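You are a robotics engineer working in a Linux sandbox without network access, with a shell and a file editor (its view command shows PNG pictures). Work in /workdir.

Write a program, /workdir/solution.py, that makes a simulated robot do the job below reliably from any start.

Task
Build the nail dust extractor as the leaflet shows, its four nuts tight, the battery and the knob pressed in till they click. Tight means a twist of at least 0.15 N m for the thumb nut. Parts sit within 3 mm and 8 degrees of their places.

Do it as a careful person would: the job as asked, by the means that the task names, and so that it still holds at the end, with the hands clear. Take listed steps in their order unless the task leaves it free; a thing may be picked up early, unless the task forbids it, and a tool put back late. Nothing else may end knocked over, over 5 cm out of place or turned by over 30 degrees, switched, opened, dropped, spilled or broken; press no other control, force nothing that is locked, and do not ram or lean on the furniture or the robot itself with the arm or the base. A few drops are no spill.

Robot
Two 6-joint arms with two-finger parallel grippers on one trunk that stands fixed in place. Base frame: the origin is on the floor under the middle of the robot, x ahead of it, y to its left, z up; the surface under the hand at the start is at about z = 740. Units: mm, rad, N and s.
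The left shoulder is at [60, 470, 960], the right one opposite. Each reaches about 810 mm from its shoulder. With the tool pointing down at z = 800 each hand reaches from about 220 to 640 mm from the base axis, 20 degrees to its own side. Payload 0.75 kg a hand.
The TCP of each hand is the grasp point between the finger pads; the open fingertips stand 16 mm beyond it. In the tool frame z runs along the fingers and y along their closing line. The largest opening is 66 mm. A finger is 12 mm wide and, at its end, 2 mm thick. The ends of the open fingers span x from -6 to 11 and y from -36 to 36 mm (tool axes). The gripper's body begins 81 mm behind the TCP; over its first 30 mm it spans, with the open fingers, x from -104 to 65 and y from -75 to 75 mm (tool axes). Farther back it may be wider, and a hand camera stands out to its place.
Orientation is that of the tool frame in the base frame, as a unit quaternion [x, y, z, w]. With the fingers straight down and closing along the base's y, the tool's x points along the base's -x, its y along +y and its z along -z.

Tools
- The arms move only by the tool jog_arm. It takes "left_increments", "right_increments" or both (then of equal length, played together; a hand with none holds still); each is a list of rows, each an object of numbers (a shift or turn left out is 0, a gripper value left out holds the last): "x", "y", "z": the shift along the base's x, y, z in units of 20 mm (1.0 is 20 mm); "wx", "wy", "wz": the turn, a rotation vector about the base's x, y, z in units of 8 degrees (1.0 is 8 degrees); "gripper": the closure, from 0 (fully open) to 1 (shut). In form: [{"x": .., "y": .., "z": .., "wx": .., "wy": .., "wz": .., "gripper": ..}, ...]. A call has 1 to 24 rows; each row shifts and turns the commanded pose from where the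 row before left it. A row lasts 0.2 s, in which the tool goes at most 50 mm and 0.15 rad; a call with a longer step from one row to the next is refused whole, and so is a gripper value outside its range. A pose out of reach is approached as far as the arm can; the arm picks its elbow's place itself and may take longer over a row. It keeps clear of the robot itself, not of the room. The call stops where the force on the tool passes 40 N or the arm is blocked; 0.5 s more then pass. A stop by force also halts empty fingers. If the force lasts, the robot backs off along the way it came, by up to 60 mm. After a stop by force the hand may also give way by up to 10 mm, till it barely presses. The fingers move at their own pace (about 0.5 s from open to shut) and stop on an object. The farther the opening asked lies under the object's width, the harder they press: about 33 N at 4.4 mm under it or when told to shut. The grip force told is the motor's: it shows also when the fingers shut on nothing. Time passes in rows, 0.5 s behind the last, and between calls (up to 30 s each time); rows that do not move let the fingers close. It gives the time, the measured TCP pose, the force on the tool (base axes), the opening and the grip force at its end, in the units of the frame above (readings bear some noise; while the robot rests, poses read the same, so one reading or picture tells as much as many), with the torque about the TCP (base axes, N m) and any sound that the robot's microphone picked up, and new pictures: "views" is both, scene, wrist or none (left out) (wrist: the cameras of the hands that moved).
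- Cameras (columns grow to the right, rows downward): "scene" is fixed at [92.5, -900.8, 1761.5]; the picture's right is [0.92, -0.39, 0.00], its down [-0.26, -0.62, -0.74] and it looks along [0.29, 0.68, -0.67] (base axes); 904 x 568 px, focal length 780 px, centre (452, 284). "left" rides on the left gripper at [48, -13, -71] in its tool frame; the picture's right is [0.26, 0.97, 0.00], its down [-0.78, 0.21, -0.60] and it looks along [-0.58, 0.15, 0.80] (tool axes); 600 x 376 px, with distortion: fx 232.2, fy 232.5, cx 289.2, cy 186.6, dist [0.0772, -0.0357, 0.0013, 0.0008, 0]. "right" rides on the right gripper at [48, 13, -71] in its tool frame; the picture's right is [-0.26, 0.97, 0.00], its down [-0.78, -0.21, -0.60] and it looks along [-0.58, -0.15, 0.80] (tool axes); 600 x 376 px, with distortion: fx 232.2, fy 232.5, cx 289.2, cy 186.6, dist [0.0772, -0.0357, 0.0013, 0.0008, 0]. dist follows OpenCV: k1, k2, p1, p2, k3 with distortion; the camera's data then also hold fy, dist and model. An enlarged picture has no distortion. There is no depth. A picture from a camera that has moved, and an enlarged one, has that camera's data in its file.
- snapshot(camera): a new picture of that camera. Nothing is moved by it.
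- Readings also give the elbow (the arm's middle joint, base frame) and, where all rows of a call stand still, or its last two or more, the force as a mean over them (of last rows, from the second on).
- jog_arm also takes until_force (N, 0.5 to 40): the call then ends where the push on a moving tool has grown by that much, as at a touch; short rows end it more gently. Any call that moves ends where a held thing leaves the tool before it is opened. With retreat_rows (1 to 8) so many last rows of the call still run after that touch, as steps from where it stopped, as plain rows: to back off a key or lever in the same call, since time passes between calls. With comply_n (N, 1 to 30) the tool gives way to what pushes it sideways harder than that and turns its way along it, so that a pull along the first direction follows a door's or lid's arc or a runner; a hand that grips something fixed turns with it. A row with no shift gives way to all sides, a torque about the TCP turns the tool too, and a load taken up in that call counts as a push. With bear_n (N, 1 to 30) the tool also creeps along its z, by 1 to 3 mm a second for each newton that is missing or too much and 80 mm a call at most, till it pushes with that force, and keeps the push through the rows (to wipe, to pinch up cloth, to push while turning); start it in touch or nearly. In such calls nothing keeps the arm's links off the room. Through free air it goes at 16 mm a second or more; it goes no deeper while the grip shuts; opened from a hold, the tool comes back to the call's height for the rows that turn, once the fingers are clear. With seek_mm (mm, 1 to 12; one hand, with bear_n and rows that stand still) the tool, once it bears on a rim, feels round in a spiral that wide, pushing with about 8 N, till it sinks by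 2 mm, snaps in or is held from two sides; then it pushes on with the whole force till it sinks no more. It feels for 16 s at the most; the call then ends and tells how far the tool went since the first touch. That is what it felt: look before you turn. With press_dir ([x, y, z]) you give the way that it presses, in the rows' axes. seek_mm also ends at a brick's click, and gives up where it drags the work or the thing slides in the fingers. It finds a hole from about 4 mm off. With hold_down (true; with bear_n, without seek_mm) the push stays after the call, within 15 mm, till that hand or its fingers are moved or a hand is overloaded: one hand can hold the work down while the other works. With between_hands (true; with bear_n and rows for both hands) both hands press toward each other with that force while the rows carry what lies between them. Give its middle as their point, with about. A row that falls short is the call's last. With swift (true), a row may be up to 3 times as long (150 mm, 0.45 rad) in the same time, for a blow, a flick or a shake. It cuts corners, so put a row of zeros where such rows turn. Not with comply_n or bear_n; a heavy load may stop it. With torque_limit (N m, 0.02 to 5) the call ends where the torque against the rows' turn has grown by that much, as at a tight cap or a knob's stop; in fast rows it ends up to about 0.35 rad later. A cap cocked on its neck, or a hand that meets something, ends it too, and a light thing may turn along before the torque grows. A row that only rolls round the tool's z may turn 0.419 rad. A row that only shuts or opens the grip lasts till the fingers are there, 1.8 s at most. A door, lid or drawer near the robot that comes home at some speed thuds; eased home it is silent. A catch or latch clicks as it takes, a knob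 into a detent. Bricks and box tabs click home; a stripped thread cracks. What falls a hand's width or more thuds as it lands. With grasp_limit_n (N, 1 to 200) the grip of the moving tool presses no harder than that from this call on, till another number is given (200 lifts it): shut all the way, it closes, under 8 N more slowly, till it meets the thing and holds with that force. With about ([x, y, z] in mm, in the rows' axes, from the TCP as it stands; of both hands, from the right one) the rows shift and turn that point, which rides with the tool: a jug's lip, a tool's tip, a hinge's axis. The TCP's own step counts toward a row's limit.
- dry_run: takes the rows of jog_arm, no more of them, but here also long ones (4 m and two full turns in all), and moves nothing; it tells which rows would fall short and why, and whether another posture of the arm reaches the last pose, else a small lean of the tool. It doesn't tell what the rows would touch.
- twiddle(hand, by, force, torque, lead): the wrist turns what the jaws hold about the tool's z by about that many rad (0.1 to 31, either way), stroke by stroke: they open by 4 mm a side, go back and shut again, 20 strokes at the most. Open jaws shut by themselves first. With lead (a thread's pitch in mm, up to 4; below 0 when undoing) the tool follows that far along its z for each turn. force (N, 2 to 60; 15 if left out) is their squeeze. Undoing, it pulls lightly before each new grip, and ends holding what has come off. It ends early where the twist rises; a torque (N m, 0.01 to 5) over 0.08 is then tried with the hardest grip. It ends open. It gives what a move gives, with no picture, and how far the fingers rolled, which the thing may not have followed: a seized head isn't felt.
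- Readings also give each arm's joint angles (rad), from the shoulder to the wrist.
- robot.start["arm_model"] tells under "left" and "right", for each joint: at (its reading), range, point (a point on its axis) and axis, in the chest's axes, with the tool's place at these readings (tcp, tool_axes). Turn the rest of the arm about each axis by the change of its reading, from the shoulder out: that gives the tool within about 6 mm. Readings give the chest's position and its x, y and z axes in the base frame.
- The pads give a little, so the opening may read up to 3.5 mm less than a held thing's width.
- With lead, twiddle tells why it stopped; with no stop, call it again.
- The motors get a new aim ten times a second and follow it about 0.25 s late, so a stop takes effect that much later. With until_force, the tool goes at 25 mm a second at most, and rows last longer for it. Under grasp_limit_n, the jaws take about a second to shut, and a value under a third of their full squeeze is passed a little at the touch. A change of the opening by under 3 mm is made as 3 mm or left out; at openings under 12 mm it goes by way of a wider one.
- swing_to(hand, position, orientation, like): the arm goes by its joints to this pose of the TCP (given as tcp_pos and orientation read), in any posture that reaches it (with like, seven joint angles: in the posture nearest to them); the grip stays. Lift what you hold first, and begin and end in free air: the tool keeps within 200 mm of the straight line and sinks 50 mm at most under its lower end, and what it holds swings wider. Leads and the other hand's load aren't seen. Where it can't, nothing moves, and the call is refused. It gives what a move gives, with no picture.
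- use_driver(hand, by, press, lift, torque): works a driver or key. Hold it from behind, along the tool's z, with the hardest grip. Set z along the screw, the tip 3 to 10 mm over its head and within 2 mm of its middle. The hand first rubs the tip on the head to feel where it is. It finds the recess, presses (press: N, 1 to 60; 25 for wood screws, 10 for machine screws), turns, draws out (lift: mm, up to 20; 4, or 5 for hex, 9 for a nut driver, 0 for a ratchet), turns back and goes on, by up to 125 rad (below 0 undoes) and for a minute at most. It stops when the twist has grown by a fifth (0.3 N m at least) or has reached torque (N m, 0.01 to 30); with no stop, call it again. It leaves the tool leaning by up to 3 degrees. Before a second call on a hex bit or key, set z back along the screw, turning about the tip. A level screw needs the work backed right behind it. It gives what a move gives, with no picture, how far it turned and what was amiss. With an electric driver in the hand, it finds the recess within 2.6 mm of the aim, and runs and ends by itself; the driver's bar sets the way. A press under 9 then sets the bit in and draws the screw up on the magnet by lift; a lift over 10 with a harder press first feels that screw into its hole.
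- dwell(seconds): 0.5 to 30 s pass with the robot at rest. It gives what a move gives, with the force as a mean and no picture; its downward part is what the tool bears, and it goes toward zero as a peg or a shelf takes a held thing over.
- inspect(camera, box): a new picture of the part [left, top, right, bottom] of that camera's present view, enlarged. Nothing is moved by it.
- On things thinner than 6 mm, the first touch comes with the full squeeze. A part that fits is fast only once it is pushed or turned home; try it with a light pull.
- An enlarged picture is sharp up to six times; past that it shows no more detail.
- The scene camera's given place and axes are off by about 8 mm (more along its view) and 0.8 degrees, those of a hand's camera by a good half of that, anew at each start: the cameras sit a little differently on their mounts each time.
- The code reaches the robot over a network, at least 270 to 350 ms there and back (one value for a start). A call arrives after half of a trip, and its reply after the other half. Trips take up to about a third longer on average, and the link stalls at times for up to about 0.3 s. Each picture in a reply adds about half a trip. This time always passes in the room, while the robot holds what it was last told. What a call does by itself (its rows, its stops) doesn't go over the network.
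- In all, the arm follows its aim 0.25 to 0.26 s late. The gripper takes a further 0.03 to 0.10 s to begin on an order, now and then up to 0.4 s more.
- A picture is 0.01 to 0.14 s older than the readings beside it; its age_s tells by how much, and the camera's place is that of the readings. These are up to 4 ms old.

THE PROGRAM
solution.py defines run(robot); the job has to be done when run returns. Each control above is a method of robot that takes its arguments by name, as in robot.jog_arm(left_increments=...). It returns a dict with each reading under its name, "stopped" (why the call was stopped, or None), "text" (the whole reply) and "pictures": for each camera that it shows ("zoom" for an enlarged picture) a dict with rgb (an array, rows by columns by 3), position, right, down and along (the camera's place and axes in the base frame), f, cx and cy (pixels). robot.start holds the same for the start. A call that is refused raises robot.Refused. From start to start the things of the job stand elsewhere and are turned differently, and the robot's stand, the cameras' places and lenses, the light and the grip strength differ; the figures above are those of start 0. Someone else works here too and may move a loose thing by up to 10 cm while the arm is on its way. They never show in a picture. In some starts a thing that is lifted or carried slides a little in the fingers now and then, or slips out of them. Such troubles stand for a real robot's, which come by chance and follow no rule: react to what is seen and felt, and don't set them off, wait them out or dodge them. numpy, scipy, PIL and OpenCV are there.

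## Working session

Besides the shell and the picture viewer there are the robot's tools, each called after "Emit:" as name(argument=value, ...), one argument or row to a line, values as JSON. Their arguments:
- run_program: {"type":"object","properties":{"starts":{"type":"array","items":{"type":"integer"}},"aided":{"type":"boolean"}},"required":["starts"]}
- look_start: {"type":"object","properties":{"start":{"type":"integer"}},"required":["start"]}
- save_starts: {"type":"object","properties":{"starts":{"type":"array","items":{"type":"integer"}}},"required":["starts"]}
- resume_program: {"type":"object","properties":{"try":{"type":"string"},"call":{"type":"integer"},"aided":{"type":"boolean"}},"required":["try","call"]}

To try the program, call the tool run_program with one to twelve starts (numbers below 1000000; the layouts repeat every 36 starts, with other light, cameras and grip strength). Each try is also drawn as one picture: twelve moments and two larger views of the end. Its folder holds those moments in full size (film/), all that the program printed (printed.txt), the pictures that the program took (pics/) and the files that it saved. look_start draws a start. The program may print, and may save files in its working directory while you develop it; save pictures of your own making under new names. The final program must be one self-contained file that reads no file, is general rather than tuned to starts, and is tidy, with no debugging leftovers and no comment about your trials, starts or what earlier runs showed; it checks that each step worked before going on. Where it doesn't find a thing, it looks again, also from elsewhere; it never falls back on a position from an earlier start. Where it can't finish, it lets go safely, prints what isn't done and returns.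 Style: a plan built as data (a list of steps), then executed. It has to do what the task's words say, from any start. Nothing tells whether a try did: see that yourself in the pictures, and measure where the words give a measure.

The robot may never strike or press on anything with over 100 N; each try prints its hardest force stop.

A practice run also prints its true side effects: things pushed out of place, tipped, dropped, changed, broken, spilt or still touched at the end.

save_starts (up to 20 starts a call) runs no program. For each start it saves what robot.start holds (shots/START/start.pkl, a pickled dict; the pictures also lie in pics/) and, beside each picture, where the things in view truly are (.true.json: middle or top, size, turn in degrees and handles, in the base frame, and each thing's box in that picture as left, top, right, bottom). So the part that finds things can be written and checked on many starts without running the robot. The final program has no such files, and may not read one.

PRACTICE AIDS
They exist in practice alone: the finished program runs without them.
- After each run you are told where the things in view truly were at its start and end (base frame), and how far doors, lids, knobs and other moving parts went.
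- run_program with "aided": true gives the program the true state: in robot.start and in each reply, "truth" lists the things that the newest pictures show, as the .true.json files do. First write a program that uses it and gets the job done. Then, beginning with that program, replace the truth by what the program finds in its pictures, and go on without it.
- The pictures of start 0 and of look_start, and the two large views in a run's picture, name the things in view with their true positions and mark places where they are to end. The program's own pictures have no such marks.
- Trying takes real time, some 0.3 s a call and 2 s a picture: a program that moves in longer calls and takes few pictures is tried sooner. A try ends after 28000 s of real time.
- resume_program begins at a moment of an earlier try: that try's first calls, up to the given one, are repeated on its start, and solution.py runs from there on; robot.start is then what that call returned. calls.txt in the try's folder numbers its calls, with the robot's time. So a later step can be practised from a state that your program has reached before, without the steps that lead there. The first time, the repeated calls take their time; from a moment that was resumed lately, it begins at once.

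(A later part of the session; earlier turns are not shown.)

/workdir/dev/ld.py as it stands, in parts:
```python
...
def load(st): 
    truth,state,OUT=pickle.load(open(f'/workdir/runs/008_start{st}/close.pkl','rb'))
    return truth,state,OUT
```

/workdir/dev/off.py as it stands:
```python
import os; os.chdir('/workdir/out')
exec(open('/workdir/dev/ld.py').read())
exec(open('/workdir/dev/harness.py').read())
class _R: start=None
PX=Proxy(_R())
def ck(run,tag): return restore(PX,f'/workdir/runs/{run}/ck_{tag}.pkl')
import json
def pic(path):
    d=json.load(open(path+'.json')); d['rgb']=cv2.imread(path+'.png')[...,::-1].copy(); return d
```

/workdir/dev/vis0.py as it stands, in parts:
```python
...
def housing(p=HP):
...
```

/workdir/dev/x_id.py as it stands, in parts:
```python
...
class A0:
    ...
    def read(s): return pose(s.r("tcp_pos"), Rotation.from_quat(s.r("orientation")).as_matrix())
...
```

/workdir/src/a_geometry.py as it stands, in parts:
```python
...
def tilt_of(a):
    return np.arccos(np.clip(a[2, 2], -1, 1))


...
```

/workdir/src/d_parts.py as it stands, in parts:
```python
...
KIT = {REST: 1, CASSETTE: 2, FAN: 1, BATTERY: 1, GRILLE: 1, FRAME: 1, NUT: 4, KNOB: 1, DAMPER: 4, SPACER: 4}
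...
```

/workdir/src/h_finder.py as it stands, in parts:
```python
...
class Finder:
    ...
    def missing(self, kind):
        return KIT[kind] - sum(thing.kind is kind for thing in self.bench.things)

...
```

```bash
cd /workdir && cat runs/027_start6/log.txt | cut -c1-200 | grep -v "^     " | head -330
```

```text
CK 00 call 260 t 622.7
housing [453.6  13.1 739.6] -3.770069455413767 mats 2 things 20
STEP 0 fit the damper at 52, 52 call 260 real 258
 TAKE damper [296.7  66.8 739.4] tilt 0 left lean 15->15 cost 0.7 True call 260
   fit damper q0.92 102 [ 0.2 -0.3 -0.3  0.  -0.   0. ]
   fit damper q0.89 55 [ 0.1  0.4 -0.4 -0.1 -0.1 -0. ]
   gap 14.3 9.2
   fit damper q0.88 55 [ 0.1  0.  -0.1  0.1  0.1 -0. ]
   housing [ 0.3  0.5 -0.1 -0.   0.   0. ]
   insert True over -3.4 err [-0.2 -0.5  0.2  0.   0.   0.3] push 0.5 call 288
   fit damper q0.86 42 [ 0.  -0.  -0.4  0.1 -0.1 -0. ]
CK 01 call 292 t 675.3
STEP 1 fit the damper at 52, -52 call 292 real 277
 TAKE damper [270.7 -11.7 739.2] tilt 0 right lean 15->15 cost 0.8 True call 292
   fit damper q0.93 102 [ 0.5  1.3  0.5 -0.  -0.   0. ]
   fit damper q0.87 58 [-0.9 -0.1 -0.2  0.4 -0.   0. ]
   gap 14.7 5.3
   fit damper q0.88 58 [ 0.   0.  -0.1  0.3  0.1  0. ]
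   housing [-0.2 -0.5  0.2  0.   0.  -0. ]
   insert True over -3.2 err [-0.   0.4 -0.1 -0.5  0.6  0. ] push -0.1 call 325
   fit damper q0.85 41 [-0.1 -0.2 -0.4  0.1 -0.  -0. ]
CK 02 call 329 t 735.0
STEP 2 fit the damper at -52, 52 call 329 real 296
 TAKE damper [283.4 259.2 740.7] tilt 0 left lean 0->0 cost 0.1 True call 329
   fit damper q0.91 102 [ 0.4  0.2 -0.7  0.  -0.  -0. ]
   fit damper q0.77 57 [ 0.3  0.1 -0.4 -0.1  0.1 -0. ]
   gap 14.3 9.4
   fit damper q0.80 57 [ 0.1 -0.1 -0.4 -0.  -0.   0. ]
   housing [ 0.2  0.1 -0.4 -0.   0.   0. ]
   insert True over -3.0 err [-0.4 -0.2 -0.2 -0.   0.2 -0.1] push 1.1 call 361
   fit damper q0.80 48 [ 0.2  0.7 -0.8 -0.1 -0.1 -0. ]
CK 03 call 365 t 792.5
STEP 3 fit the damper at -52, -52 call 365 real 317
 TAKE damper [372.3 249.2 748.7] tilt 0 left lean 15->15 cost 0.7 True call 365
   fit damper q0.90 102 [ 0.4  0.5 -0.2  0.  -0.  -0. ]
   fit damper q0.87 53 [ 0.1  0.2 -0.5 -0.1 -0.1 -0. ]
   gap 13.9 9.1
   fit damper q0.87 54 [ 0.2 -0.1 -0.3 -0.   0.   0. ]
   housing [ 0.3  0.3 -0.3  0.   0.   0.1]
   insert True over -2.7 err [-0.2 -0.1 -1.1 -0.3  0.2 -0.4] push 0.3 call 392
   fit damper q0.70 41 [-0.6  0.6 -0.7 -0.5 -0.2  0. ]
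CK 04 call 396 t 840.1
STEP 4 fit the fan at 0, 0 call 396 real 335
 TAKE fan [578.2 403.5 748.8] tilt 0 left lean 10->10 cost 0.6 True call 396
   fit fan q0.93 319 [-0.3  0.2  0.8  0.1 -0.1  0. ]
   fit fan q0.92 291 [ 0.5  0.1 -0.  -0.3  0.  -0. ]
   gap 38.0 33.6
   fit fan q0.86 290 [-0.  -0.1  0.1  0.1 -0.   0. ]
   housing [-0.1  0.3 -0.1 -0.  -0.   0. ]
   insert True over -0.4 err [-1.2  0.2 -6.5 -0.5  0.1 -0.5] push 8.2 call 442
   fit fan q0.91 302 [ 0.5 -0.5 -0.2  0.1 -0.1  0.1]
CK 05 call 446 t 914.8
STEP 5 fit the spacer at 52, 52 call 446 real 371
 TAKE spacer [405.5 140.3 748.4] tilt 0 left lean 15->15 cost 0.6 True call 446
   fit spacer q0.87 91 [ 0.5  0.   0.   0.   0.  -0. ]
   fit spacer q0.74 45 [-0.1  0.3 -0.2 -0.3 -0.2 -0. ]
   gap 11.1 14.1
   fit spacer q0.64 45 [ 0.1 -0.1 -0.2  0.2  0.1 -0. ]
   housing [ 0.2  0.3  0.  -0.  -0.   0.1]
   insert True over -2.7 err [-0.3 -0.   0.2 -0.6 -0.3 -0.1] push 0.5 call 473
   fit spacer q0.75 43 [-0.3  0.7 -0.1  0.  -0.1  0. ]
CK 06 call 477 t 961.3
STEP 6 fit the spacer at 52, -52 call 477 real 392
 TAKE spacer [393.7 515.5 740.9] tilt 0 left lean 30->30 cost 2.1 True call 477
   fit spacer q0.82 91 [ 0.1  0.1 -0.1 -0.  -0.  -0. ]
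   fit spacer q0.65 43 [ 0.1  0.4  0.4  0.2 -0.2 -0. ]
   gap 10.9 13.0
   fit spacer q0.80 43 [-0.2  0.2  0.1 -0.2 -0.1  0. ]
   housing [-0.1  0.2 -0.2  0.1 -0.  -0. ]
   insert False over 7.5 err [-1.6  0.9 -3.  -0.   0.4 -0.2] push 6.2 call 500
   fit spacer q0.68 44 [ 0.4 -0.2 -0.4  0.7  0.6  0. ]
   housing [-0.2  0.3  0.   0.1 -0.1  0. ]
   insert True over -2.4 err [-1.1  0.2 -2.4 -0.3  0.6  0.2] push 0.8 call 517
   fit spacer q0.86 38 [-0.2  0.2 -0.1 -0.1  0.   0. ]
CK 07 call 521 t 1028.6
STEP 7 fit the spacer at -52, 52 call 521 real 426
 TAKE spacer [291.9 324.7 740.6] tilt 0 left lean 0->0 cost 0.0 True call 521
   fit spacer q0.81 91 [-0.1  0.1 -0.   0.   0.  -0. ]
   fit spacer q0.69 44 [ 0.2  0.1 -0.3 -0.5 -0.8  0. ]
   gap 10.9 15.1
   fit spacer q0.77 44 [-0.1  0.   0.2  0.   0.1 -0. ]
   housing [ 0.4  0.3 -0.2 -0.   0.  -0.1]
   insert True over -3.4 err [-0.2 -0.3  0.3 -0.4 -0.4 -0.4] push 0.5 call 549
   fit spacer q0.86 38 [-0.4  0.3  0.1 -0.1 -0.   0. ]
CK 08 call 553 t 1079.8
STEP 8 fit the spacer at -52, -52 call 553 real 450
 TAKE spacer [281.3 393.7 740.8] tilt 0 left lean 15->15 cost 0.7 True call 553
   fit spacer q0.79 91 [ 0.5 -0.  -0.2  0.   0.  -0. ]
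   fit spacer q0.78 44 [-0.   0.7 -0.4 -0.2 -0.2 -0. ]
   gap 10.9 13.4
   fit spacer q0.75 44 [ 0.1  0.1 -0.2  0.1 -0.1 -0. ]
   housing [ 0.3  0.  -0.3  0.   0.   0.2]
   insert True over -2.6 err [-0.7 -0.2 -0.9 -0.5 -0.5 -0.2] push 0.8 call 580
   fit spacer q0.86 38 [-0.2 -0.   0.1 -0.   0.  -0. ]
CK 09 call 584 t 1132.8
STEP 9 fit the frame at 0, 0 call 584 real 472
 TAKE frame [578.5 196.4 749.1] tilt 0 left lean 15->15 cost 1.2 True call 584
   fit frame q0.80 232 [ 1.  -0.2  0.1 -0.1 -0.2 -0. ]
   fit frame q0.62 201 [ 0.6  0.9  0.1 -0.6 -0.2 -0.1]
   gap 16.2 33.2
   fit frame q0.63 203 [-0.3 -0.1 -0.3 -0.   0.2 -0.1]
   housing [-0.4  0.2  0.1 -0.   0.   0.1]
   insert True over -0.7 err [-0.9  0.6 -7.4 -0.5 -0.2 -0.2] push 8.5 call 621
   fit frame q0.87 226 [ 0.4 -0.6 -1.   0.2 -0.1  0. ]
CK 10 call 625 t 1197.1
STEP 10 fit the cassette at 0, 27 call 625 real 521
 TAKE cassette [ 381.9 -481.6  740.5] tilt 2 right lean 31->30 cost 2.9 True call 625
   fit cassette q0.79 147 [ 0.8 -0.   0.2 -0.  -0.1 -0.1]
   fit cassette q0.88 89 [-0.3  0.5  0.2 -1.  -0.4  0.1]
   gap 35.3 12.0
   fit cassette q0.88 90 [-0.1  0.2  0.2  0.5  0.2 -0. ]
   housing [ 0.5  0.2  0.2 -0.1  0.   0. ]
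   insert True over 0.2 err [-2.1 -0.5 -9.2 -0.2  1.4  0.3] push 7.2 call 655
   fit cassette q0.82 110 [0.1 0.2 2.  0.1 0.6 0.2]
CK 11 call 659 t 1260.5
STEP 11 fit the cassette at 0, -27 call 659 real 575
 TAKE cassette [ 578.3 -376.6  748.8] tilt 0 right lean 15->15 cost 1.0 True call 659
   fit cassette q0.91 91 [-0.4 -0.2  0.2 -0.1  0.6 -0.1]
   fit cassette q0.92 98 [-0.2  0.8 -0.6 -0.3  0.9 -0. ]
   gap 35.3 12.9
   fit cassette q0.91 97 [ 0.  -0.  -0.1  0.   0.  -0. ]
   housing [ 0.  -0.   0.2 -0.   0.  -0. ]
   insert True over 0.1 err [-1.3 -1.3 -8.1 -0.7  1.1 -0.1] push 7.7 call 690
   fit cassette q0.80 114 [ 0.3  0.7  1.2 -0.1 -0.  -0.1]
CK 12 call 694 t 1319.0
STEP 12 fit the grille at 0, 0 call 694 real 620
 TAKE grille [ 500.9 -229.   756. ] tilt 0 right lean 15->15 cost 0.9 True call 694
   fit grille q0.93 661 [ 0.5 -0.   0.4  0.3 -0.4 -0. ]
   fit grille q0.79 476 [-1.1 -0.   0.6 -0.2 -0.2  0. ]
   gap 14.7 32.1
   fit grille q0.82 479 [ 0.  -0.  -0.3 -0.5  0.6  0. ]
   housing [ 0.4  0.4  0.1 -0.  -0.  -0. ]
   insert False over 12.4 err [-0.3 -0.5 -7.9 -0.7  0.7 -0.1] push 6.1 call 721
   fit grille q0.81 479 [-0.  -0.   0.  -0.2 -0.1 -0.2]
   housing [ 0.3  0.3  0.  -0.  -0.   0. ]
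   insert True over 0.9 err [-0.9 -0.1 -6.  -0.3  0.5  0.1] push 8.5 call 737
   fit grille q0.93 583 [ 1.2  0.4  0.9  0.2 -0.2 -0.1]
CK 13 call 741 t 1386.5
STEP 13 fit the nut at 52, 52 call 741 real 676
 TAKE nut [457.7 136.  748.5] tilt 0 left lean 15->15 cost 0.7 True call 741
   fit nut q0.71 144 [ 0.2  0.3  0.6 -0.1 -0.1 -0. ]
   fit nut q0.76 98 [ 0.1  0.1 -0.7 -0.3 -0.2  0. ]
   gap 21.0 12.3
   fit nut q0.80 98 [ 0.3 -0.2 -0.4  0.1  0.   0. ]
   housing [-0.1  0.7  0.3 -0.  -0.   0. ]
   insert True over -1.3 err [-1.2  0.3 -5.3 -0.5 -0.   0.4] push 6.7 call 770
   fit nut q0.68 144 [ 0.   0.4  0.8  0.  -0.6  0. ]
CK 14 call 774 t 1439.8
STEP 14 tighten the nut at 52, 52 call 774 real 706
 STROKE left 21 lean 20 D 607
   fit nut q0.71 144 [ 0.5  0.1  0.8 -0.2  0.   0. ]
   turn 782 2.6 False tw [-1] maxerr [0.8 0.3 2.4] end [-0.8 -0.3  2.4]
   turn 787 2.6 False tw [11] maxerr [0.  1.  1.1] end [-0.   1.   1.1]
   turn 792 2.6 False tw [2] maxerr [0.8 0.7 2.1] end [-0.8 -0.7  2.1]
   fit nut q0.73 144 [ 0.1  0.1  0.1 -0.3  0.1 -0. ]
   turn 798 2.6 False tw [6] maxerr [0.7 0.9 2.8] end [-0.7 -0.9  2.8]
   turn 803 2.6 False tw [1] maxerr [0.6 0.5 3.6] end [-0.6 -0.5  3.6]
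   turn 808 2.6 False tw [3] maxerr [0.4 1.  3.8] end [-0.4 -1.   3.8]
   fit nut q0.72 144 [-0.2  0.4 -0.1 -0.2  0.2 -0. ]
   turn 815 2.6 False tw [2] maxerr [0.8 0.6 0.6] end [-0.8 -0.6  0.6]
   turn 821 2.6 False tw [1] maxerr [1.2 1.1 4.4] end [-1.2 -1.1  4.4]
   turn 827 2.6 False tw [3] maxerr [1.  0.4 3.5] end [-1.  -0.4  3.5]
   fit nut q0.73 144 [-0.1 -0.   0.3 -0.2  0.1 -0. ]
   turn 833 2.6 False tw [5] maxerr [0.5 0.4 2.8] end [-0.5 -0.4  2.8]
   turn 838 2.6 False tw [1] maxerr [0.8 1.1 3.3] end [-0.8 -1.1  3.3]
   turn 852 2.6 False tw [-4, -4, -5, -9, -6, -10, -3, -1, -3, 0] maxerr [1.5 2.  1.8] end [-0.9 -1.7  1.2]
   fit nut q0.75 144 [ 0.2  0.5  0.1 -0.3  0.1 -0. ]
   turn 867 2.6 False tw [-1, -6, 0, -5, -6, 0, -8, -4, 2, -1] maxerr [1.  1.2 0.8] end [ 0.1 -0.7  0.4]
   turn 881 2.6 False tw [-5, 4, -3, -4, -9, -4, -5, -2, 0, 1] maxerr [1.6 1.7 1.6] end [ 0.2 -1.2  1. ]
   turn 895 2.6 False tw [-2, -8, -3, -6, -5, -1, -2, 5, 8, 14] maxerr [0.9 1.4 0.5] end [ 0.9 -0.4  0.1]
   fit nut q0.72 144 [-0.8  0.5 -0.2 -0.3  0.2  0. ]
   turn 905 1.3 True tw [3, 13, 14, 24, 29] maxerr [0.7 1.  1.9] end [-0.  -0.4 -1.7]
   turn 911 0.3 True tw [47] maxerr [0.9 0.6 3.8] end [ 0.9 -0.6  3.8]
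CK 15 call 912 t 1751.8
STEP 15 fit the nut at 52, -52 call 912 real 1071
 TAKE nut [ 316.3 -108.4  740. ] tilt 0 right lean 15->15 cost 0.8 True call 912
   fit nut q0.77 144 [ 0.1  0.2  0.1  0.  -0.  -0. ]
   fit nut q0.78 95 [-0.3  0.8 -0.1 -0.4 -0.  -0. ]
   gap 20.6 13.1
   fit nut q0.77 95 [ 0.   0.  -0.1 -0.  -0.  -0. ]
   housing [-0.3  1.9  0.2 -0.   0.   0.4]
   insert True over -0.7 err [-0.7 -0.1 -8.6 -0.5  0.9 -0.1] push 7.1 call 941
   fit nut q0.69 144 [-0.   1.6  0.8 -0.3  0.1 -0. ]
CK 16 call 945 t 1807.6
STEP 16 tighten the nut at 52, -52 call 945 real 1102
 STROKE right 19 lean 20 D 615
   fit nut q0.73 144 [ 0.1  1.9  0.9 -0.3  0.1  0. ]
   turn 954 2.3 False tw [3] maxerr [0.2 0.  4. ] end [0.2 0.  4. ]
   turn 959 2.3 False tw [6] maxerr [1.3 0.9 1.5] end [-1.3  0.9  1.5]
   turn 964 2.3 False tw [0] maxerr [1.  0.8 2.3] end [-1.   0.8  2.3]
   fit nut q0.73 144 [-0.1 -0.  -0.1 -0.1  0.2  0. ]
   turn 970 2.3 False tw [-3] maxerr [0.6 0.8 2.9] end [-0.6  0.8  2.9]
   turn 975 2.3 False tw [0] maxerr [1.1 0.7 2.2] end [-1.1  0.7  2.2]
   turn 980 2.3 False tw [-2] maxerr [0.7 0.5 3.1] end [-0.7  0.5  3.1]
   fit nut q0.74 144 [ 0.1  0.1  0.1 -0.1  0.3  0. ]
   turn 987 2.3 False tw [9] maxerr [0.1 0.4 1.6] end [0.1 0.4 1.6]
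   turn 993 2.3 False tw [7] maxerr [0.5 0.7 1.8] end [-0.5  0.7  1.8]
   turn 999 2.3 False tw [2] maxerr [0.9 0.6 1.9] end [-0.9  0.6  1.9]
   fit nut q0.75 144 [-0.1  0.  -0.  -0.1  0.3  0. ]
   turn 1006 2.3 False tw [3] maxerr [0.8 0.8 1.7] end [-0.8  0.8  1.7]
   turn 1011 2.3 False tw [0] maxerr [0.  0.8 4.3] end [0.  0.8 4.3]
   turn 1017 2.3 False tw [5] maxerr [2.1 1.3 2.1] end [-2.1  1.3  2.1]
   fit nut q0.73 144 [-0.1 -0.2 -0.2 -0.   0.3  0. ]
   turn 1032 2.3 False tw [-2, -5, -1, -4, 0, -4, -1, 3, 4] maxerr [0.7 1.7 5.5] end [0.4 0.8 4.9]
   turn 1046 2.3 False tw [2, -3, -6, 6, -5, 4, -1, 0, 0] maxerr [1.2 1.5 0.5] end [-1.2  1.5 -0.5]
   turn 1060 2.3 False tw [-2, 1, -3, -7, -1, -2, -7, 0, -2] maxerr [0.8 1.3 0.9] end [-0.8  1.1  0.5]
   fit nut q0.72 144 [-0.5 -0.4  0.1  0.2  0.2 -0. ]
   turn 1075 2.3 False tw [0, -4, -4, -2, -3, 2, 0, 8, 10] maxerr [2.4 1.1 6.7] end [-2.1  1.1 -6.1]
   turn 1087 1.8 True tw [6, 14, 22, 15, 21, 25, 24] maxerr [0.4 1.5 4.8] end [-0.2  0.9  3.9]
   turn 1094 0.5 True tw [11, 37] maxerr [0.1 2.1 4. ] end [0.1 2.1 3.5]
CK 17 call 1095 t 2132.0
STEP 17 fit the nut at -52, 52 call 1095 real 1482
 TAKE nut [ 471.7 -534.8  739.5] tilt 0 right lean 20->20 cost 1.2 True call 1095
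   fit nut q0.71 144 [-0.3 -0.1  0.3 -0.  -0.   0. ]
   fit nut q0.79 99 [ 1.3 -0.1 -0.2  0.6 -0.4  0. ]
   gap 21.2 13.0
   fit nut q0.80 99 [-0.   0.1 -0.1  0.1  0.2  0. ]
   housing [-1.   1.   0.2 -0.  -0.   0.1]
   insert True over -1.2 err [-0.7 -0.4 -9.1 -0.5 -0.2 -0.2] push 6.3 call 1124
   fit nut q0.72 144 [-1.   1.   0.7 -0.3 -0.1 -0. ]
CK 18 call 1128 t 2188.6
STEP 18 tighten the nut at -52, 52 call 1128 real 1516
 STROKE left 23 lean 0 D 529
   fit nut q0.67 144 [-2.2  1.   0.2 -0.2 -0.5  0. ]
   turn 1138 2.9 False tw [0] maxerr [1.1 0.7 1.6] end [-1.1 -0.7  1.6]
   turn 1143 2.9 False tw [6] maxerr [1.6 1.4 2.7] end [-1.6 -1.4  2.7]
   turn 1149 2.9 False tw [-2] maxerr [0.9 0.9 4. ] end [-0.9 -0.9  4. ]
   fit nut q0.69 144 [-0.4  0.2 -0.1 -0.1  0.1  0. ]
   turn 1155 2.9 False tw [4] maxerr [1.8 1.1 1.9] end [-1.8 -1.1  1.9]
   turn 1160 2.9 False tw [1] maxerr [1.8 1.1 2. ] end [-1.8 -1.1  2. ]
   turn 1165 2.9 False tw [0] maxerr [1.6 1.2 0.6] end [-1.6 -1.2  0.6]
   fit nut q0.69 144 [ 0.1  0.3 -0.2 -0.  -0.  -0. ]
   turn 1171 2.9 False tw [7] maxerr [0.8 0.2 0.4] end [-0.8  0.2  0.4]
   turn 1176 2.9 False tw [1] maxerr [1.1 0.4 1.6] end [-1.1 -0.4  1.6]
   turn 1181 2.9 False tw [2] maxerr [1.  0.5 2.3] end [-1.  -0.5  2.3]
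   fit nut q0.69 144 [-0.2  0.3  0.2  0.   0.   0. ]
   turn 1187 2.9 False tw [5] maxerr [1.4 0.8 0.2] end [-1.4 -0.8 -0.2]
   turn 1202 2.9 False tw [3, 4, 4, 0, 1, 4, 3, 1, 3, 4, 4] maxerr [1.1 1.7 0.8] end [-1.1 -1.4  0.7]
   turn 1217 2.9 False tw [0, 5, 2, 7, 4, 9, 8, 5, 1, 8, 4] maxerr [1.3 1.4 1. ] end [-1.3 -1.1  0.8]
   fit nut q0.68 144 [-0.3  0.7 -0.  -0.1  0.1  0. ]
   turn 1233 2.9 False tw [0, 0, 3, 4, 7, 1, 9, 7, 2, 5, 8] maxerr [1.3 0.8 0.4] end [-1.3 -0.4  0.1]
   turn 1246 2.1 True tw [4, 11, 11, 14, 17, 10, 19, 34] maxerr [0.9 1.1 3.6] end [-0.9 -0.7  3.6]
   turn 1251 0.3 True tw [39] maxerr [0.7 0.1 0.7] end [-0.7 -0.1 -0.7]
CK 19 call 1252 t 2481.8
STEP 19 fit the nut at -52, -52 call 1252 real 1882
 TAKE nut [ 282.1 -344.   739.6] tilt 0 right lean 0->0 cost 0.1 True call 1252
   fit nut q0.06 144 [ 5.   0.1  0.4 -0.   0.   0. ]
   fit nut q0.82 144 [-1.4 -0.6 -4.5  0.1 -0.3 -0. ]
   fit nut q0.82 144 [-4.9 -0.5 -4.3  0.1 -0.4 -0. ]
   fit nut q0.82 144 [-6.6 -5.9 -4.2  0.2 -0.4 -0.1]
   fit nut q0.82 144 [ 2.1  1.2 -4.7  0.1 -0.1  0. ]
   fit nut q0.36 118 [-1.5  0.1 -5.3  0.5 -1.6  2. ]
   fit nut q0.34 118 [-1.4 -0.1 -5.4  0.7 -1.5 -3.4]
   fit nut q0.35 118 [-1.1 -0.5 -5.3  0.  -1.5  1.8]
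   fit nut q0.29 118 [-1.  -1.7 -4.8  0.7 -0.9 -6. ]
   fit nut q0.71 113 [-1.2 -0.5 -0.4  0.1  0.1 -0. ]
   fit nut q0.71 113 [ 2.3  1.2 -0.6  0.1 -0.1 -0. ]
   fit nut q0.71 113 [-1.2  3.1 -0.4  0.2  0.1  0. ]
   fit nut q0.71 113 [-4.6 -5.9 -0.  -0.   0.3 -0.1]
   fit nut q0.76 288 [-0.5 -0.  -1.1  0.   0.2  0. ]
   fit nut q0.77 288 [-0. -0. -0.  0. -0.  0.]
   fit nut q0.82 144 [ 0.1 -0.1  0.1  0.  -0.   0. ]
   fit nut q0.75 144 [-0.1  0.1  0.1 -0.   0.   0. ]
   fit nut q0.76 288 [-0.4  0.  -0.9  0.   0.   0. ]
   fit nut q0.77 288 [-0. -0. -0.  0. -0.  0.]
   fit nut q0.82 144 [ 0.1 -0.1  0.1  0.  -0.   0. ]
   fit nut q0.75 144 [-0.1  0.1  0.1 -0.   0.   0. ]
   fit nut q0.63 228 [-0.9 -0.3 -1.5  1.5 -1.7  0. ]
   fit nut q0.60 227 [ 0.1  0.  -0.1  0.  -0.   0. ]
   fit nut q0.68 113 [ 0.1 -0.1  0.1 -0.  -0.  -0. ]
   fit nut q0.56 114 [-0.1  0.1  0.1  0.  -0.   0. ]
   fit nut q0.63 228 [-1.2 -0.4 -2.1  1.6 -2.   0. ]
   fit nut q0.60 227 [ 0.   0.  -0.1  0.  -0.   0. ]
   fit nut q0.68 113 [ 0.1 -0.1  0.1 -0.  -0.  -0. ]
   fit nut q0.56 114 [-0.1  0.1  0.1  0.  -0.   0. ]
 TAKE nut [ 274.1 -398.8  739.5] tilt 0 right lean 0->0 cost 0.0 True call 1296
   fit nut q0.69 144 [-0.2  0.1  0.7  0.1 -0.1  0. ]
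   fit nut q0.75 112 [ 0.1  0.8 -0.3 -0.3 -0.7 -0. ]
   gap 21.0 12.8
   fit nut q0.73 111 [ 0.2 -0.1 -0.1 -0.6 -0.2 -0. ]
   housing [ 0.5  2.4 -0.3  0.1  0.1 -0.3]
   insert False over 3.9 err [-1.8 -1.9 -3.8 -0.9  0.   0.1] push 7.7 call 1319
   fit nut q0.59 92 [ 0.  -0.3 -0.5 -4.7  3.6  0. ]
   housing [-3.   2.3  0.   0.1 -0.1 -0.1]
   insert True over -1.3 err [-1.1 -0.6 -6.1 -0.4 -0.1 -0.2] push 8.8 call 1336
   fit nut q0.69 144 [-2.8  2.9  0.6 -0.3 -0.3 -0. ]
CK 20 call 1340 t 2665.1
STEP 20 tighten the nut at -52, -52 call 1340 real 1988
 STROKE right 23 lean 0 D 550
   fit nut q0.69 144 [-2.9  2.8  1.2 -0.5 -0.4 -0. ]
   turn 1349 2.9 False tw [2] maxerr [0.8 0.8 1.4] end [-0.8  0.8  1.4]
   turn 1356 2.9 False tw [8] maxerr [1.8 1.8 2.1] end [-1.8  1.8  2.1]
   turn 1362 2.9 False tw [5] maxerr [2.3 2.  0.6] end [-2.3  2.   0.6]
   fit nut q0.69 144 [-0.3 -0.4 -0.7 -0.1 -0.2 -0. ]
   turn 1368 2.9 False tw [6] maxerr [1.8 1.4 0.7] end [-1.8  1.4  0.7]
   turn 1374 2.9 False tw [5] maxerr [1.8 1.5 2.9] end [-1.8  1.5  2.9]
   turn 1379 2.9 False tw [6] maxerr [1.6 1.5 2.7] end [-1.6  1.5  2.7]
   fit nut q0.69 144 [-0.2 -0.1  0.2 -0.2  0.2 -0. ]
   turn 1385 2.9 False tw [1] maxerr [1.7 1.8 0.4] end [-1.7  1.8  0.4]
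   turn 1390 2.9 False tw [6] maxerr [1.8 2.  1.6] end [-1.8  2.   1.6]
   turn 1395 2.9 False tw [9] maxerr [2.1 1.9 2.9] end [-2.1  1.9  2.9]
   fit nut q0.67 144 [-0.2 -0.3 -0.2  0.  -0.1 -0. ]
   turn 1401 2.9 False tw [6] maxerr [2.4 2.  1.4] end [-2.4  2.   1.4]
   turn 1416 2.9 False tw [2, 6, 2, 4, 4, 8, 7, 3, 2, 1, 6] maxerr [1.5 1.2 2.4] end [-0.9  1.   2. ]
   turn 1431 2.9 False tw [2, 5, 5, 8, 7, 9, 9, 8, 5, 3, 7] maxerr [1.8 1.9 2.1] end [-1.6  1.9  1.8]
   fit nut q0.70 144 [-0.6 -0.3  0.1 -0.1 -0.2 -0. ]
   turn 1448 2.9 False tw [4, 10, 0, 8, 3, 8, 4, 3, 5, 6, 6] maxerr [2.7 3.1 2.3] end [-2.6  3.1  1.8]
   turn 1461 2.3 True tw [3, 5, 3, 4, 16, 13, 18, 24, 42] maxerr [3.3 1.6 1.7] end [-3.3  1.6 -1.1]
   turn 1467 0.5 True tw [7, 37] maxerr [0.5 1.9 0.6] end [ 0.5 -1.9  0.2]
CK 21 call 1468 t 2956.9
STEP 21 fit the knob at -42, -108 call 1468 real 2398
 TAKE knob [ 583.  -425.8  747.4] tilt 0 right lean 0->0 cost 0.0 True call 1468
   fit knob q0.70 131 [-0.1 -0.2  0.4 -0.1  0.1  0. ]
   fit knob q0.75 99 [ 0.5  0.6  0.2 -0.7  0.6  0. ]
   gap 20.8 18.8
   fit knob q0.67 99 [-0.1  0.1  0.1  0.2  0.3 -0. ]
   housing [0.5 0.1 0.3 0.  0.  0.4]
   insert False over 7.4 err [-0.9 -2.1 -6.4 -0.7 -0.2  0.2] push 6.8 call 1492
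   fit knob q0.69 99 [-0.2 -0.3  0.1 -1.1  1.   0. ]
   housing [0.7 0.2 0.2 0.  0.  0.4]
   insert False over 7.4 err [-0.2  0.5 -1.4  0.1 -0.4  0.1] push 7.8 call 1502
   fit knob q0.69 99 [-0.1 -0.1 -0.1 -0.5  0.5  0. ]
   housing [ 0.5 -0.   0.2  0.1  0.   0.3]
   insert False over 7.5 err [-1.2 -0.  -4.  -0.  -0.3  0.1] push 8.8 call 1513
   fit knob q0.70 97 [-0.2 -0.4  0.1 -1.2  1.   0. ]
   housing [-1.   0.   0.1  0.   0.   0.4]
   insert False over 7.3 err [-0.4 -1.  -3.8 -0.3 -0.3 -0.1] push 8.4 call 1524
   fit knob q0.73 97 [-0.3 -0.3  0.1 -1.3  1.3  0. ]
   housing [-1.2  0.8 -0.3  0.   0.   0.2]
   insert False over 5.9 err [-0.4 -0.7 -4.9 -0.3 -0.1  0.2] push 8.3 call 1539
```

```bash
cd /workdir && ls runs/027_start6 | grep -v "^f_" ; ls runs/027_start6/pics | head -10; ls runs/027_start6/pics | wc -l; head -30 runs/027_start6/calls.txt | cut -c1-200; cat dev/ld.py; df -h /workdir | tail -1
```

```text
calls.txt
ck_00.pkl
ck_01.pkl
ck_02.pkl
ck_03.pkl
ck_04.pkl
ck_05.pkl
ck_06.pkl
ck_07.pkl
ck_08.pkl
ck_09.pkl
ck_10.pkl
ck_11.pkl
ck_12.pkl
ck_13.pkl
ck_14.pkl
ck_15.pkl
ck_16.pkl
ck_17.pkl
ck_18.pkl
ck_19.pkl
ck_20.pkl
ck_21.pkl
film
film.png
log.txt
pics
printed.txt
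rec.pkl
solution.py
000_left.json
000_left.png
000_right.json
000_right.png
000_scene.json
000_scene.png
006_left.json
006_left.png
009_left.json
009_left.png
658
1 0.9 s swing_to
2 2.0 s swing_to
3 5.3 s jog_arm
4 7.2 s jog_arm
5 7.6 s snapshot
6 14.6 s jog_arm
7 14.9 s snapshot
8 16.4 s inspect
9 20.8 s jog_arm
10 21.2 s snapshot
11 21.9 s inspect
12 24.9 s jog_arm
13 25.2 s snapshot
14 25.9 s inspect
15 29.3 s jog_arm
16 29.6 s snapshot
17 30.4 s inspect
18 36.4 s jog_arm
19 39.0 s jog_arm
20 39.4 s snapshot
21 40.1 s inspect
22 42.2 s jog_arm
23 42.7 s snapshot
24 43.3 s inspect
25 47.2 s jog_arm
26 47.6 s snapshot
27 48.3 s inspect
28 50.8 s jog_arm
29 51.2 s snapshot
30 52.0 s inspect
import pickle,cv2,numpy as np,sys,glob
for f in sorted(glob.glob('/workdir/src/*.py')): exec(compile(open(f).read(),f,'exec'))
sys.path.insert(0,'/workdir/dev')
from plot import grid as tile, plot
np.set_printoptions(suppress=True,precision=2,linewidth=200)
def toview(d):
    p=dict(rgb=d['rgb'],f=d['f'][0],fy=d['f'][1],cx=d['c'][0]+.5,cy=d['c'][1]+.5)
    if d['lens'] is not None: p['dist']=d['lens']
    v=View(p,d['pose']); v.tool=d.get('tool')
    if v.tool is not None: v.covers=[(solid, v.tool @ pose([0, side * d['gap'] / 2, 0]), 1.0) for side in (1, -1) for solid in FINGERS[side]]
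    return v
def rect(v,P,hx,hy,s=4,step=10,gamma=1):
    x,y=np.meshgrid(np.arange(-hx,hx,1/s),np.arange(hy,-hy,-1/s))
    u=v.project(carry(P,np.stack([x,y,0*x],-1))).astype(np.float32)
    im=cv2.remap(v.rgb,u[...,0],u[...,1],cv2.INTER_CUBIC)[...,::-1].copy()
    im=(255*(im/255.)**gamma).astype(np.uint8)
    for a in range(-int(hx//step)*step,int(hx)+1,step):
        for b in range(-int(hy//step)*step,int(hy)+1,step):
            cv2.circle(im,(int((a+hx)*s),int((hy-b)*s)),1 if a or b else 3,(0,0,255),-1)
    return im
def draw(v,shape,P,k=1,gamma=1,text=''):
    im=cv2.resize(v.rgb[...,::-1],None,fx=k,fy=k,interpolation=cv2.INTER_CUBIC if k>=1 else cv2.INTER_AREA)
    im=(255*(im/255.)**gamma).astype(np.uint8)
    if shape is not None:
      pts,u,n,l=edge_pixels(v,shape,P)
      for p in u: cv2.circle(im,(int((p[0]+.5)*k*16-8),int((p[1]+.5)*k*16-8)),12,(0,0,255),-1,cv2.LINE_AA,4)
    cv2.putText(im,text,(3,14),0,.45,(0,255,255),1)
    return im
def load(st): 
    truth,state,OUT=pickle.load(open(f'/workdir/runs/008_start{st}/close.pkl','rb'))
    return truth,state,OUT
/dev/vda        252G  3.4G   78G   5% /
```

```bash
cd /workdir && cat > dev/a1.py <<'E'
exec(open('/workdir/dev/off.py').read())
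for st in (1,2):
    w=ck(f'027_start{st}','00'); b=w.bench
    print(st,b.middle,b.housing[:3,3])
    for t in b.things: print('  ',t.kind.name,t.middle,'tilt %.0f'%np.degrees(tilt_of(t.pose)))
    print({k.name:w.finder.missing(k) for k in KIT if w.finder.missing(k)})
E
python dev/a1.py; python - <<'E'
import json
for st in (1,2):
    d=json.load(open(f'/workdir/shots/{st}/pics/000_scene.true.json'))
    print(st)
    for t in (d if isinstance(d,list) else d.get('things',d)): print('  ',{k:v for k,v in t.items() if k not in('box',)})
E
cat runs/027_start1/log.txt | cut -c1-160 | grep -v "   fit" | tail -30; cat runs/027_start2/log.txt | cut -c1-160| grep -v "   fit" | tail -40
```

```text
1 [468.4  -2.3 739.8] [443.5  23.8 739.8]
   wrist rest [ 338.7 -449.3  760.2] tilt 7
   cassette [ 604.3 -381.   758.1] tilt 10
   cassette [ 521.3 -522.5  753.9] tilt 5
   fan [511.9 355.3 761. ] tilt 0
   battery [ 449.7 -341.9  769.2] tilt 0
   grille [ 509.  -226.   764.4] tilt 0
   frame [511.8 210.5 759.1] tilt 0
   nut [ 626.4 -106.1  747.1] tilt 0
   nut [ 481.4 -425.1  755.3] tilt 0
   nut [ 329.2 -270.6  755.1] tilt 0
   nut [299.5  99.3 747.4] tilt 0
   damper [451.1 129.  744.9] tilt 0
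   damper [354.6 293.2 752.6] tilt 0
   damper [293.7  51.3 745. ] tilt 0
   spacer [531.6 484.1 745.7] tilt 0
   spacer [340.3 228.2 753.1] tilt 0
   spacer [323.8 -94.2 745.6] tilt 0
   spacer [287.5 318.7 744.6] tilt 0
{'knob': 1, 'damper': 1}
2 [511.5  50.8 738.7] [486.5  76.7 738.7]
   wrist rest [ 423.3 -285.3  761.5] tilt 0
   cassette [ 681.1 -386.5  755.7] tilt 9
   cassette [ 501.8 -367.6  757.1] tilt 0
   fan [579.6 485.8 758.4] tilt 5
   battery [ 523.4 -291.8  767.8] tilt 0
   knob [ 343.7 -388.5  747.3] tilt 0
   nut [306.6   4.1 745.5] tilt 0
   nut [ 339.1 -181.   746.2] tilt 0
   nut [ 331.8 -288.7  746.5] tilt 0
   damper [379.6 536.8 744.4] tilt 0
   damper [378.4  93.4 745.3] tilt 0
   damper [370.7  32.4 745. ] tilt 0
   damper [341.9 213.3 744.4] tilt 0
   spacer [434.8 281.5 751.9] tilt 0
   spacer [405.6 333.7 753. ] tilt 0
   spacer [348.8  79.1 745.2] tilt 0
   spacer [341.  298.8 744.5] tilt 0
   nut [ 322.4 -242.2  746. ] tilt 0
{'grille': 1, 'frame': 1}
1
   {'name': 'extractor housing', 'centre': [460.0, 0.0, 784.0], 'size': [216.0, 214.0, 89.0], 'yaw': -90.0, 'tilt': 0, 'foot_top_z': [740.0, 829.0]}
   {'name': 'fan damper', 'centre': [345.0, 295.0, 753.0], 'size': [15.0, 14.0, 10.0], 'yaw': 14.0, 'tilt': 0, 'foot_top_z': [748.0, 758.0]}
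   {'name': 'fan damper', 'centre': [442.0, 131.0, 745.0], 'size': [15.0, 14.0, 10.0], 'yaw': -18.0, 'tilt': 0, 'foot_top_z': [740.0, 750.0]}
   {'name': 'frame spacer', 'centre': [331.0, 230.0, 753.0], 'size': [12.0, 11.0, 10.0], 'yaw': -68.0, 'tilt': 0, 'foot_top_z': [748.0, 758.0]}
   {'name': 'frame spacer', 'centre': [316.0, -93.0, 745.0], 'size': [12.0, 11.0, 10.0], 'yaw': 125.0, 'tilt': 0, 'foot_top_z': [740.0, 750.0]}
   {'name': 'fan damper', 'centre': [285.0, 53.0, 745.0], 'size': [15.0, 14.0, 10.0], 'yaw': 179.0, 'tilt': 0, 'foot_top_z': [740.0, 750.0]}
   {'name': 'frame spacer', 'centre': [278.0, 320.0, 745.0], 'size': [12.0, 11.0, 10.0], 'yaw': 174.0, 'tilt': 0, 'foot_top_z': [740.0, 750.0]}
   {'name': 'extractor fan', 'centre': [502.0, 357.0, 760.0], 'size': [120.0, 120.0, 25.0], 'yaw': -90.0, 'tilt': 0, 'foot_top_z': [748.0, 773.0]}
   {'name': 'filter frame', 'centre': [502.0, 213.0, 759.0], 'size': [120.0, 120.0, 23.0], 'yaw': -90.0, 'tilt': 0, 'foot_top_z': [748.0, 771.0]}
   {'name': 'filter cassette', 'centre': [599.0, -377.0, 757.0], 'size': [36.0, 82.0, 20.0], 'yaw': 95.0, 'tilt': 10, 'foot_top_z': [740.0, 775.0]}
   {'name': 'filter cassette', 'centre': [517.0, -519.0, 750.0], 'size': [36.0, 82.0, 20.0], 'yaw': 105.0, 'tilt': 0, 'foot_top_z': [740.0, 760.0]}
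   {'name': 'extractor grille', 'centre': [502.0, -223.0, 763.0], 'size': [154.0, 154.0, 15.0], 'yaw': -90.0, 'tilt': 0, 'foot_top_z': [756.0, 771.0]}
   {'name': 'wrist rest', 'centre': [334.0, -447.0, 760.0], 'size': [152.0, 46.0, 30.0], 'yaw': 10.0, 'tilt': 9, 'foot_top_z': [740.0, 781.0]}
   {'name': 'thumb nut', 'centre': [290.0, 100.0, 747.0], 'size': [22.0, 21.0, 14.0], 'yaw': -83.0, 'tilt': 0, 'foot_top_z': [740.0, 754.0]}
   {'name': 'thumb nut', 'centre': [618.0, -102.0, 747.0], 'size': [22.0, 21.0, 14.0], 'yaw': -64.0, 'tilt': 0, 'foot_top_z': [740.0, 754.0]}
   {'name': 'thumb nut', 'centre': [323.0, -269.0, 755.0], 'size': [22.0, 21.0, 14.0], 'yaw': 77.0, 'tilt': 0, 'foot_top_z': [748.0, 762.0]}
2
   {'name': 'extractor housing', 'centre': [510.0, 50.0, 784.0], 'size': [216.0, 214.0, 89.0], 'yaw': -90.0, 'tilt': 0, 'foot_top_z': [740.0, 829.0]}
   {'name': 'fan damper', 'centre': [341.0, 213.0, 745.0], 'size': [15.0, 14.0, 10.0], 'yaw': 61.0, 'tilt': 0, 'foot_top_z': [740.0, 750.0]}
   {'name': 'frame spacer', 'centre': [340.0, 298.0, 745.0], 'size': [12.0, 11.0, 10.0], 'yaw': 108.0, 'tilt': 0, 'foot_top_z': [740.0, 750.0]}
   {'name': 'fan damper', 'centre': [369.0, 32.0, 745.0], 'size': [15.0, 14.0, 10.0], 'yaw': 57.0, 'tilt': 0, 'foot_top_z': [740.0, 750.0]}
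   {'name': 'frame spacer', 'centre': [405.0, 333.0, 753.0], 'size': [12.0, 11.0, 10.0], 'yaw': 149.0, 'tilt': 0, 'foot_top_z': [748.0, 758.0]}
   {'name': 'fan damper', 'centre': [378.0, 93.0, 745.0], 'size': [15.0, 14.0, 10.0], 'yaw': -88.0, 'tilt': 0, 'foot_top_z': [740.0, 750.0]}
   {'name': 'frame spacer', 'centre': [348.0, 79.0, 745.0], 'size': [12.0, 11.0, 10.0], 'yaw': 108.0, 'tilt': 0, 'foot_top_z': [740.0, 750.0]}
   {'name': 'fan damper', 'centre': [379.0, 536.0, 745.0], 'size': [15.0, 14.0, 10.0], 'yaw': -38.0, 'tilt': 0, 'foot_top_z': [740.0, 750.0]}
   {'name': 'frame spacer', 'centre': [434.0, 281.0, 753.0], 'size': [12.0, 11.0, 10.0], 'yaw': -111.0, 'tilt': 0, 'foot_top_z': [748.0, 758.0]}
   {'name': 'extractor fan', 'centre': [579.0, 484.0, 760.0], 'size': [120.0, 120.0, 25.0], 'yaw': -141.0, 'tilt': 5, 'foot_top_z': [740.0, 781.0]}
   {'name': 'filter frame', 'centre': [608.0, 288.0, 759.0], 'size': [120.0, 120.0, 23.0], 'yaw': 154.0, 'tilt': 0, 'foot_top_z': [748.0, 771.0]}
   {'name': 'filter cassette', 'centre': [500.0, -368.0, 758.0], 'size': [36.0, 82.0, 20.0], 'yaw': -161.0, 'tilt': 0, 'foot_top_z': [748.0, 768.0]}
   {'name': 'filter cassette', 'centre': [680.0, -387.0, 756.0], 'size': [36.0, 82.0, 20.0], 'yaw': 43.0, 'tilt': 8, 'foot_top_z': [740.0, 772.0]}
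   {'name': 'extractor grille', 'centre': [589.0, -182.0, 763.0], 'size': [154.0, 154.0, 15.0], 'yaw': -95.0, 'tilt': 0, 'foot_top_z': [756.0, 771.0]}
   {'name': 'wrist rest', 'centre': [422.0, -286.0, 763.0], 'size': [152.0, 46.0, 30.0], 'yaw': -95.0, 'tilt': 0, 'foot_top_z': [748.0, 778.0]}
   {'name': 'thumb nut', 'centre': [321.0, -243.0, 747.0], 'size': [22.0, 21.0, 14.0], 'yaw': -157.0, 'tilt': 0, 'foot_top_z': [740.0, 754.0]}
   gap 14.4 9.5
   housing [ 0.3  0.1 -0.2  0.1 -0.   0.1]
   insert True over -2.6 err [ 0.7 -0.3 -1.3 -0.1  0.6  0.1] push 1.1 call 507
CK 02 call 511 t 1201.3
STEP 2 fit the damper at -52, 52 call 511 real 457
 TAKE damper [451.1 129.  739.9] tilt 0 left lean 5->5 cost 0.4 True call 511
   gap 13.9 9.5
   housing [ 0.3  0.2  0.   0.   0.  -0. ]
   insert True over -2.0 err [ 0.1  0.5  0.3 -0.1  0.5 -0.2] push 0.0 call 540
CK 03 call 544 t 1258.0
STEP 3 fit the damper at -52, -52 call 544 real 479
Traceback (most recent call last):
  File "solution.py", line 1926, in run
    try: main(PX)
         ~~~~^^^^
  File "solution.py", line 1985, in main
    do_steps(P,w,range(len(PLAN))); w.finish(); print('DONE')
    ~~~~~~~~^^^^^^^^^^^^^^^^^^^^^^
  File "solution.py", line 1974, in do_steps
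    log('STEP',i,PLAN[i],'call',P.n,'real %.0f'%(time.time()-T0)); w.do(PLAN[i]); checkpoint(P,w,'%02d'%(i+1))
                                                                   ~~~~^^^^^^^^^
  File "solution.py", line 1752, in do
    return getattr(self, step.action)(step)
           ~~~~~~~~~~~~~~~~~~~~~~~~~~^^^^^^
  File "solution.py", line 1774, in fit
    how = self.fetch(step.kind, self.bench.housing @ step.at(step.low), rise, step.play)
  File "solution.py", line 1681, in fetch
    raise Trouble("no %s is to be seen" % kind.name)
<run_path>.Trouble: no damper is to be seen

   insert True over -2.8 err [-0.1 -0.1 -0.3 -0.7  0.6  0.2] push 0.8 call 1076
CK 06 call 1080 t 2369.2
STEP 6 fit the spacer at 52, -52 call 1080 real 837
 TAKE spacer [348.8  79.1 740.2] tilt 0 left lean 25->25 cost 1.5 True call 1080
   gap 10.8 15.3
   housing [-0.3 -0.2 -0.1  0.   0.   0.1]
   insert True over -3.6 err [ 0.4  0.2 -0.3 -0.4  0.4  0.2] push 0.4 call 1106
CK 07 call 1110 t 2413.7
STEP 7 fit the spacer at -52, 52 call 1110 real 854
 TAKE spacer [341.  298.8 739.5] tilt 0 left lean 0->0 cost 0.0 True call 1110
   gap 10.8 14.3
   housing [ 0.1  0.1 -0.3 -0.  -0.  -0.2]
   insert True over -2.9 err [ 0.3  0.1 -0.1 -0.5  0.2  0.2] push -0.1 call 1138
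CK 08 call 1142 t 2460.9
STEP 8 fit the spacer at -52, -52 call 1142 real 871
 TAKE spacer [405.6 333.7 748. ] tilt 0 left lean 5->5 cost 0.3 True call 1142
   gap 11.2 14.3
   housing [-0.2 -0.3  0.1  0.   0.1  0. ]
   insert True over -4.1 err [ 0.1  0.5 -0.7 -0.4  0.5  0. ] push 0.3 call 1174
CK 09 call 1178 t 2510.9
STEP 9 fit the frame at 0, 0 call 1178 real 893
Traceback (most recent call last):
  File "solution.py", line 1926, in run
    try: main(PX)
         ~~~~^^^^
  File "solution.py", line 1985, in main
    do_steps(P,w,range(len(PLAN))); w.finish(); print('DONE')
    ~~~~~~~~^^^^^^^^^^^^^^^^^^^^^^
  File "solution.py", line 1974, in do_steps
    log('STEP',i,PLAN[i],'call',P.n,'real %.0f'%(time.time()-T0)); w.do(PLAN[i]); checkpoint(P,w,'%02d'%(i+1))
                                                                   ~~~~^^^^^^^^^
  File "solution.py", line 1752, in do
    return getattr(self, step.action)(step)
           ~~~~~~~~~~~~~~~~~~~~~~~~~~^^^^^^
  File "solution.py", line 1774, in fit
    how = self.fetch(step.kind, self.bench.housing @ step.at(step.low), rise, step.play)
  File "solution.py", line 1681, in fetch
    raise Trouble("no %s is to be seen" % kind.name)
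<run_path>.Trouble: no frame is to be seen
```

```bash
cd /workdir && ls shots/1/pics runs/027_start1/film; cat runs/027_start1/printed.txt | tail -5; python - <<'E'
import json
for c in ('left','right'):
    d=json.load(open(f'/workdir/shots/1/pics/000_{c}.true.json'))
    print(c)
    for t in (d if isinstance(d,list) else d.get('things',d)): print('  ',t['name'],t['centre'],t.get('box'))
E
```

```text
runs/027_start1/film:
00_0s.png
01_42s.png
02_89s.png
03_135s.png
04_192s.png
05_303s.png
06_429s.png
07_671s.png
08_789s.png
09_924s.png
10_1142s.png
11_1266s.png

shots/1/pics:
000_left.json
000_left.png
000_left.true.json
000_right.json
000_right.png
000_right.true.json
000_scene.json
000_scene.png
000_scene.true.json
    how = self.fetch(step.kind, self.bench.housing @ step.at(step.low), rise, step.play)
  File "solution.py", line 1681, in fetch
    raise Trouble("no %s is to be seen" % kind.name)
<run_path>.Trouble: no damper is to be seen

left
   extractor housing [460.0, 0.0, 784.0] [112, 15, 337, 237]
   fan damper [345.0, 295.0, 753.0] [466, 107, 484, 122]
   fan damper [442.0, 131.0, 745.0] [316, 140, 327, 152]
   frame spacer [331.0, 230.0, 753.0] [428, 82, 444, 96]
   frame spacer [316.0, -93.0, 745.0] [140, -35, 158, -17]
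   fan damper [285.0, 53.0, 745.0] [295, -23, 310, -3]
   frame spacer [278.0, 320.0, 745.0] [526, 54, 545, 67]
   extractor fan [502.0, 357.0, 760.0] [385, 182, 505, 251]
   filter frame [502.0, 213.0, 759.0] [310, 152, 383, 232]
   filter cassette [599.0, -377.0, 757.0] None
   filter cassette [517.0, -519.0, 750.0] None
   extractor grille [502.0, -223.0, 763.0] [-39, 37, 112, 124]
   wrist rest [334.0, -447.0, 760.0] None
   thumb nut [290.0, 100.0, 747.0] [333, -4, 358, 24]
   thumb nut [618.0, -102.0, 747.0] None
   thumb nut [323.0, -269.0, 755.0] [-6, -33, 0, -18]
right
   extractor housing [460.0, 0.0, 784.0] [364, -23, 617, 189]
   fan damper [345.0, 295.0, 753.0] None
   fan damper [442.0, 131.0, 745.0] None
   frame spacer [331.0, 230.0, 753.0] None
   frame spacer [316.0, -93.0, 745.0] [371, -5, 383, 9]
   fan damper [285.0, 53.0, 745.0] [500, -68, 517, -60]
   frame spacer [278.0, 320.0, 745.0] None
   extractor fan [502.0, 357.0, 760.0] [615, 33, 652, 128]
   filter frame [502.0, 213.0, 759.0] [554, 31, 652, 146]
   filter cassette [599.0, -377.0, 757.0] [224, 205, 258, 238]
   filter cassette [517.0, -519.0, 750.0] [128, 185, 161, 208]
   extractor grille [502.0, -223.0, 763.0] [247, 109, 355, 207]
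   wrist rest [334.0, -447.0, 760.0] [55, 35, 174, 154]
   thumb nut [290.0, 100.0, 747.0] None
   thumb nut [618.0, -102.0, 747.0] [372, 192, 385, 204]
   thumb nut [323.0, -269.0, 755.0] [230, 46, 249, 66]
```

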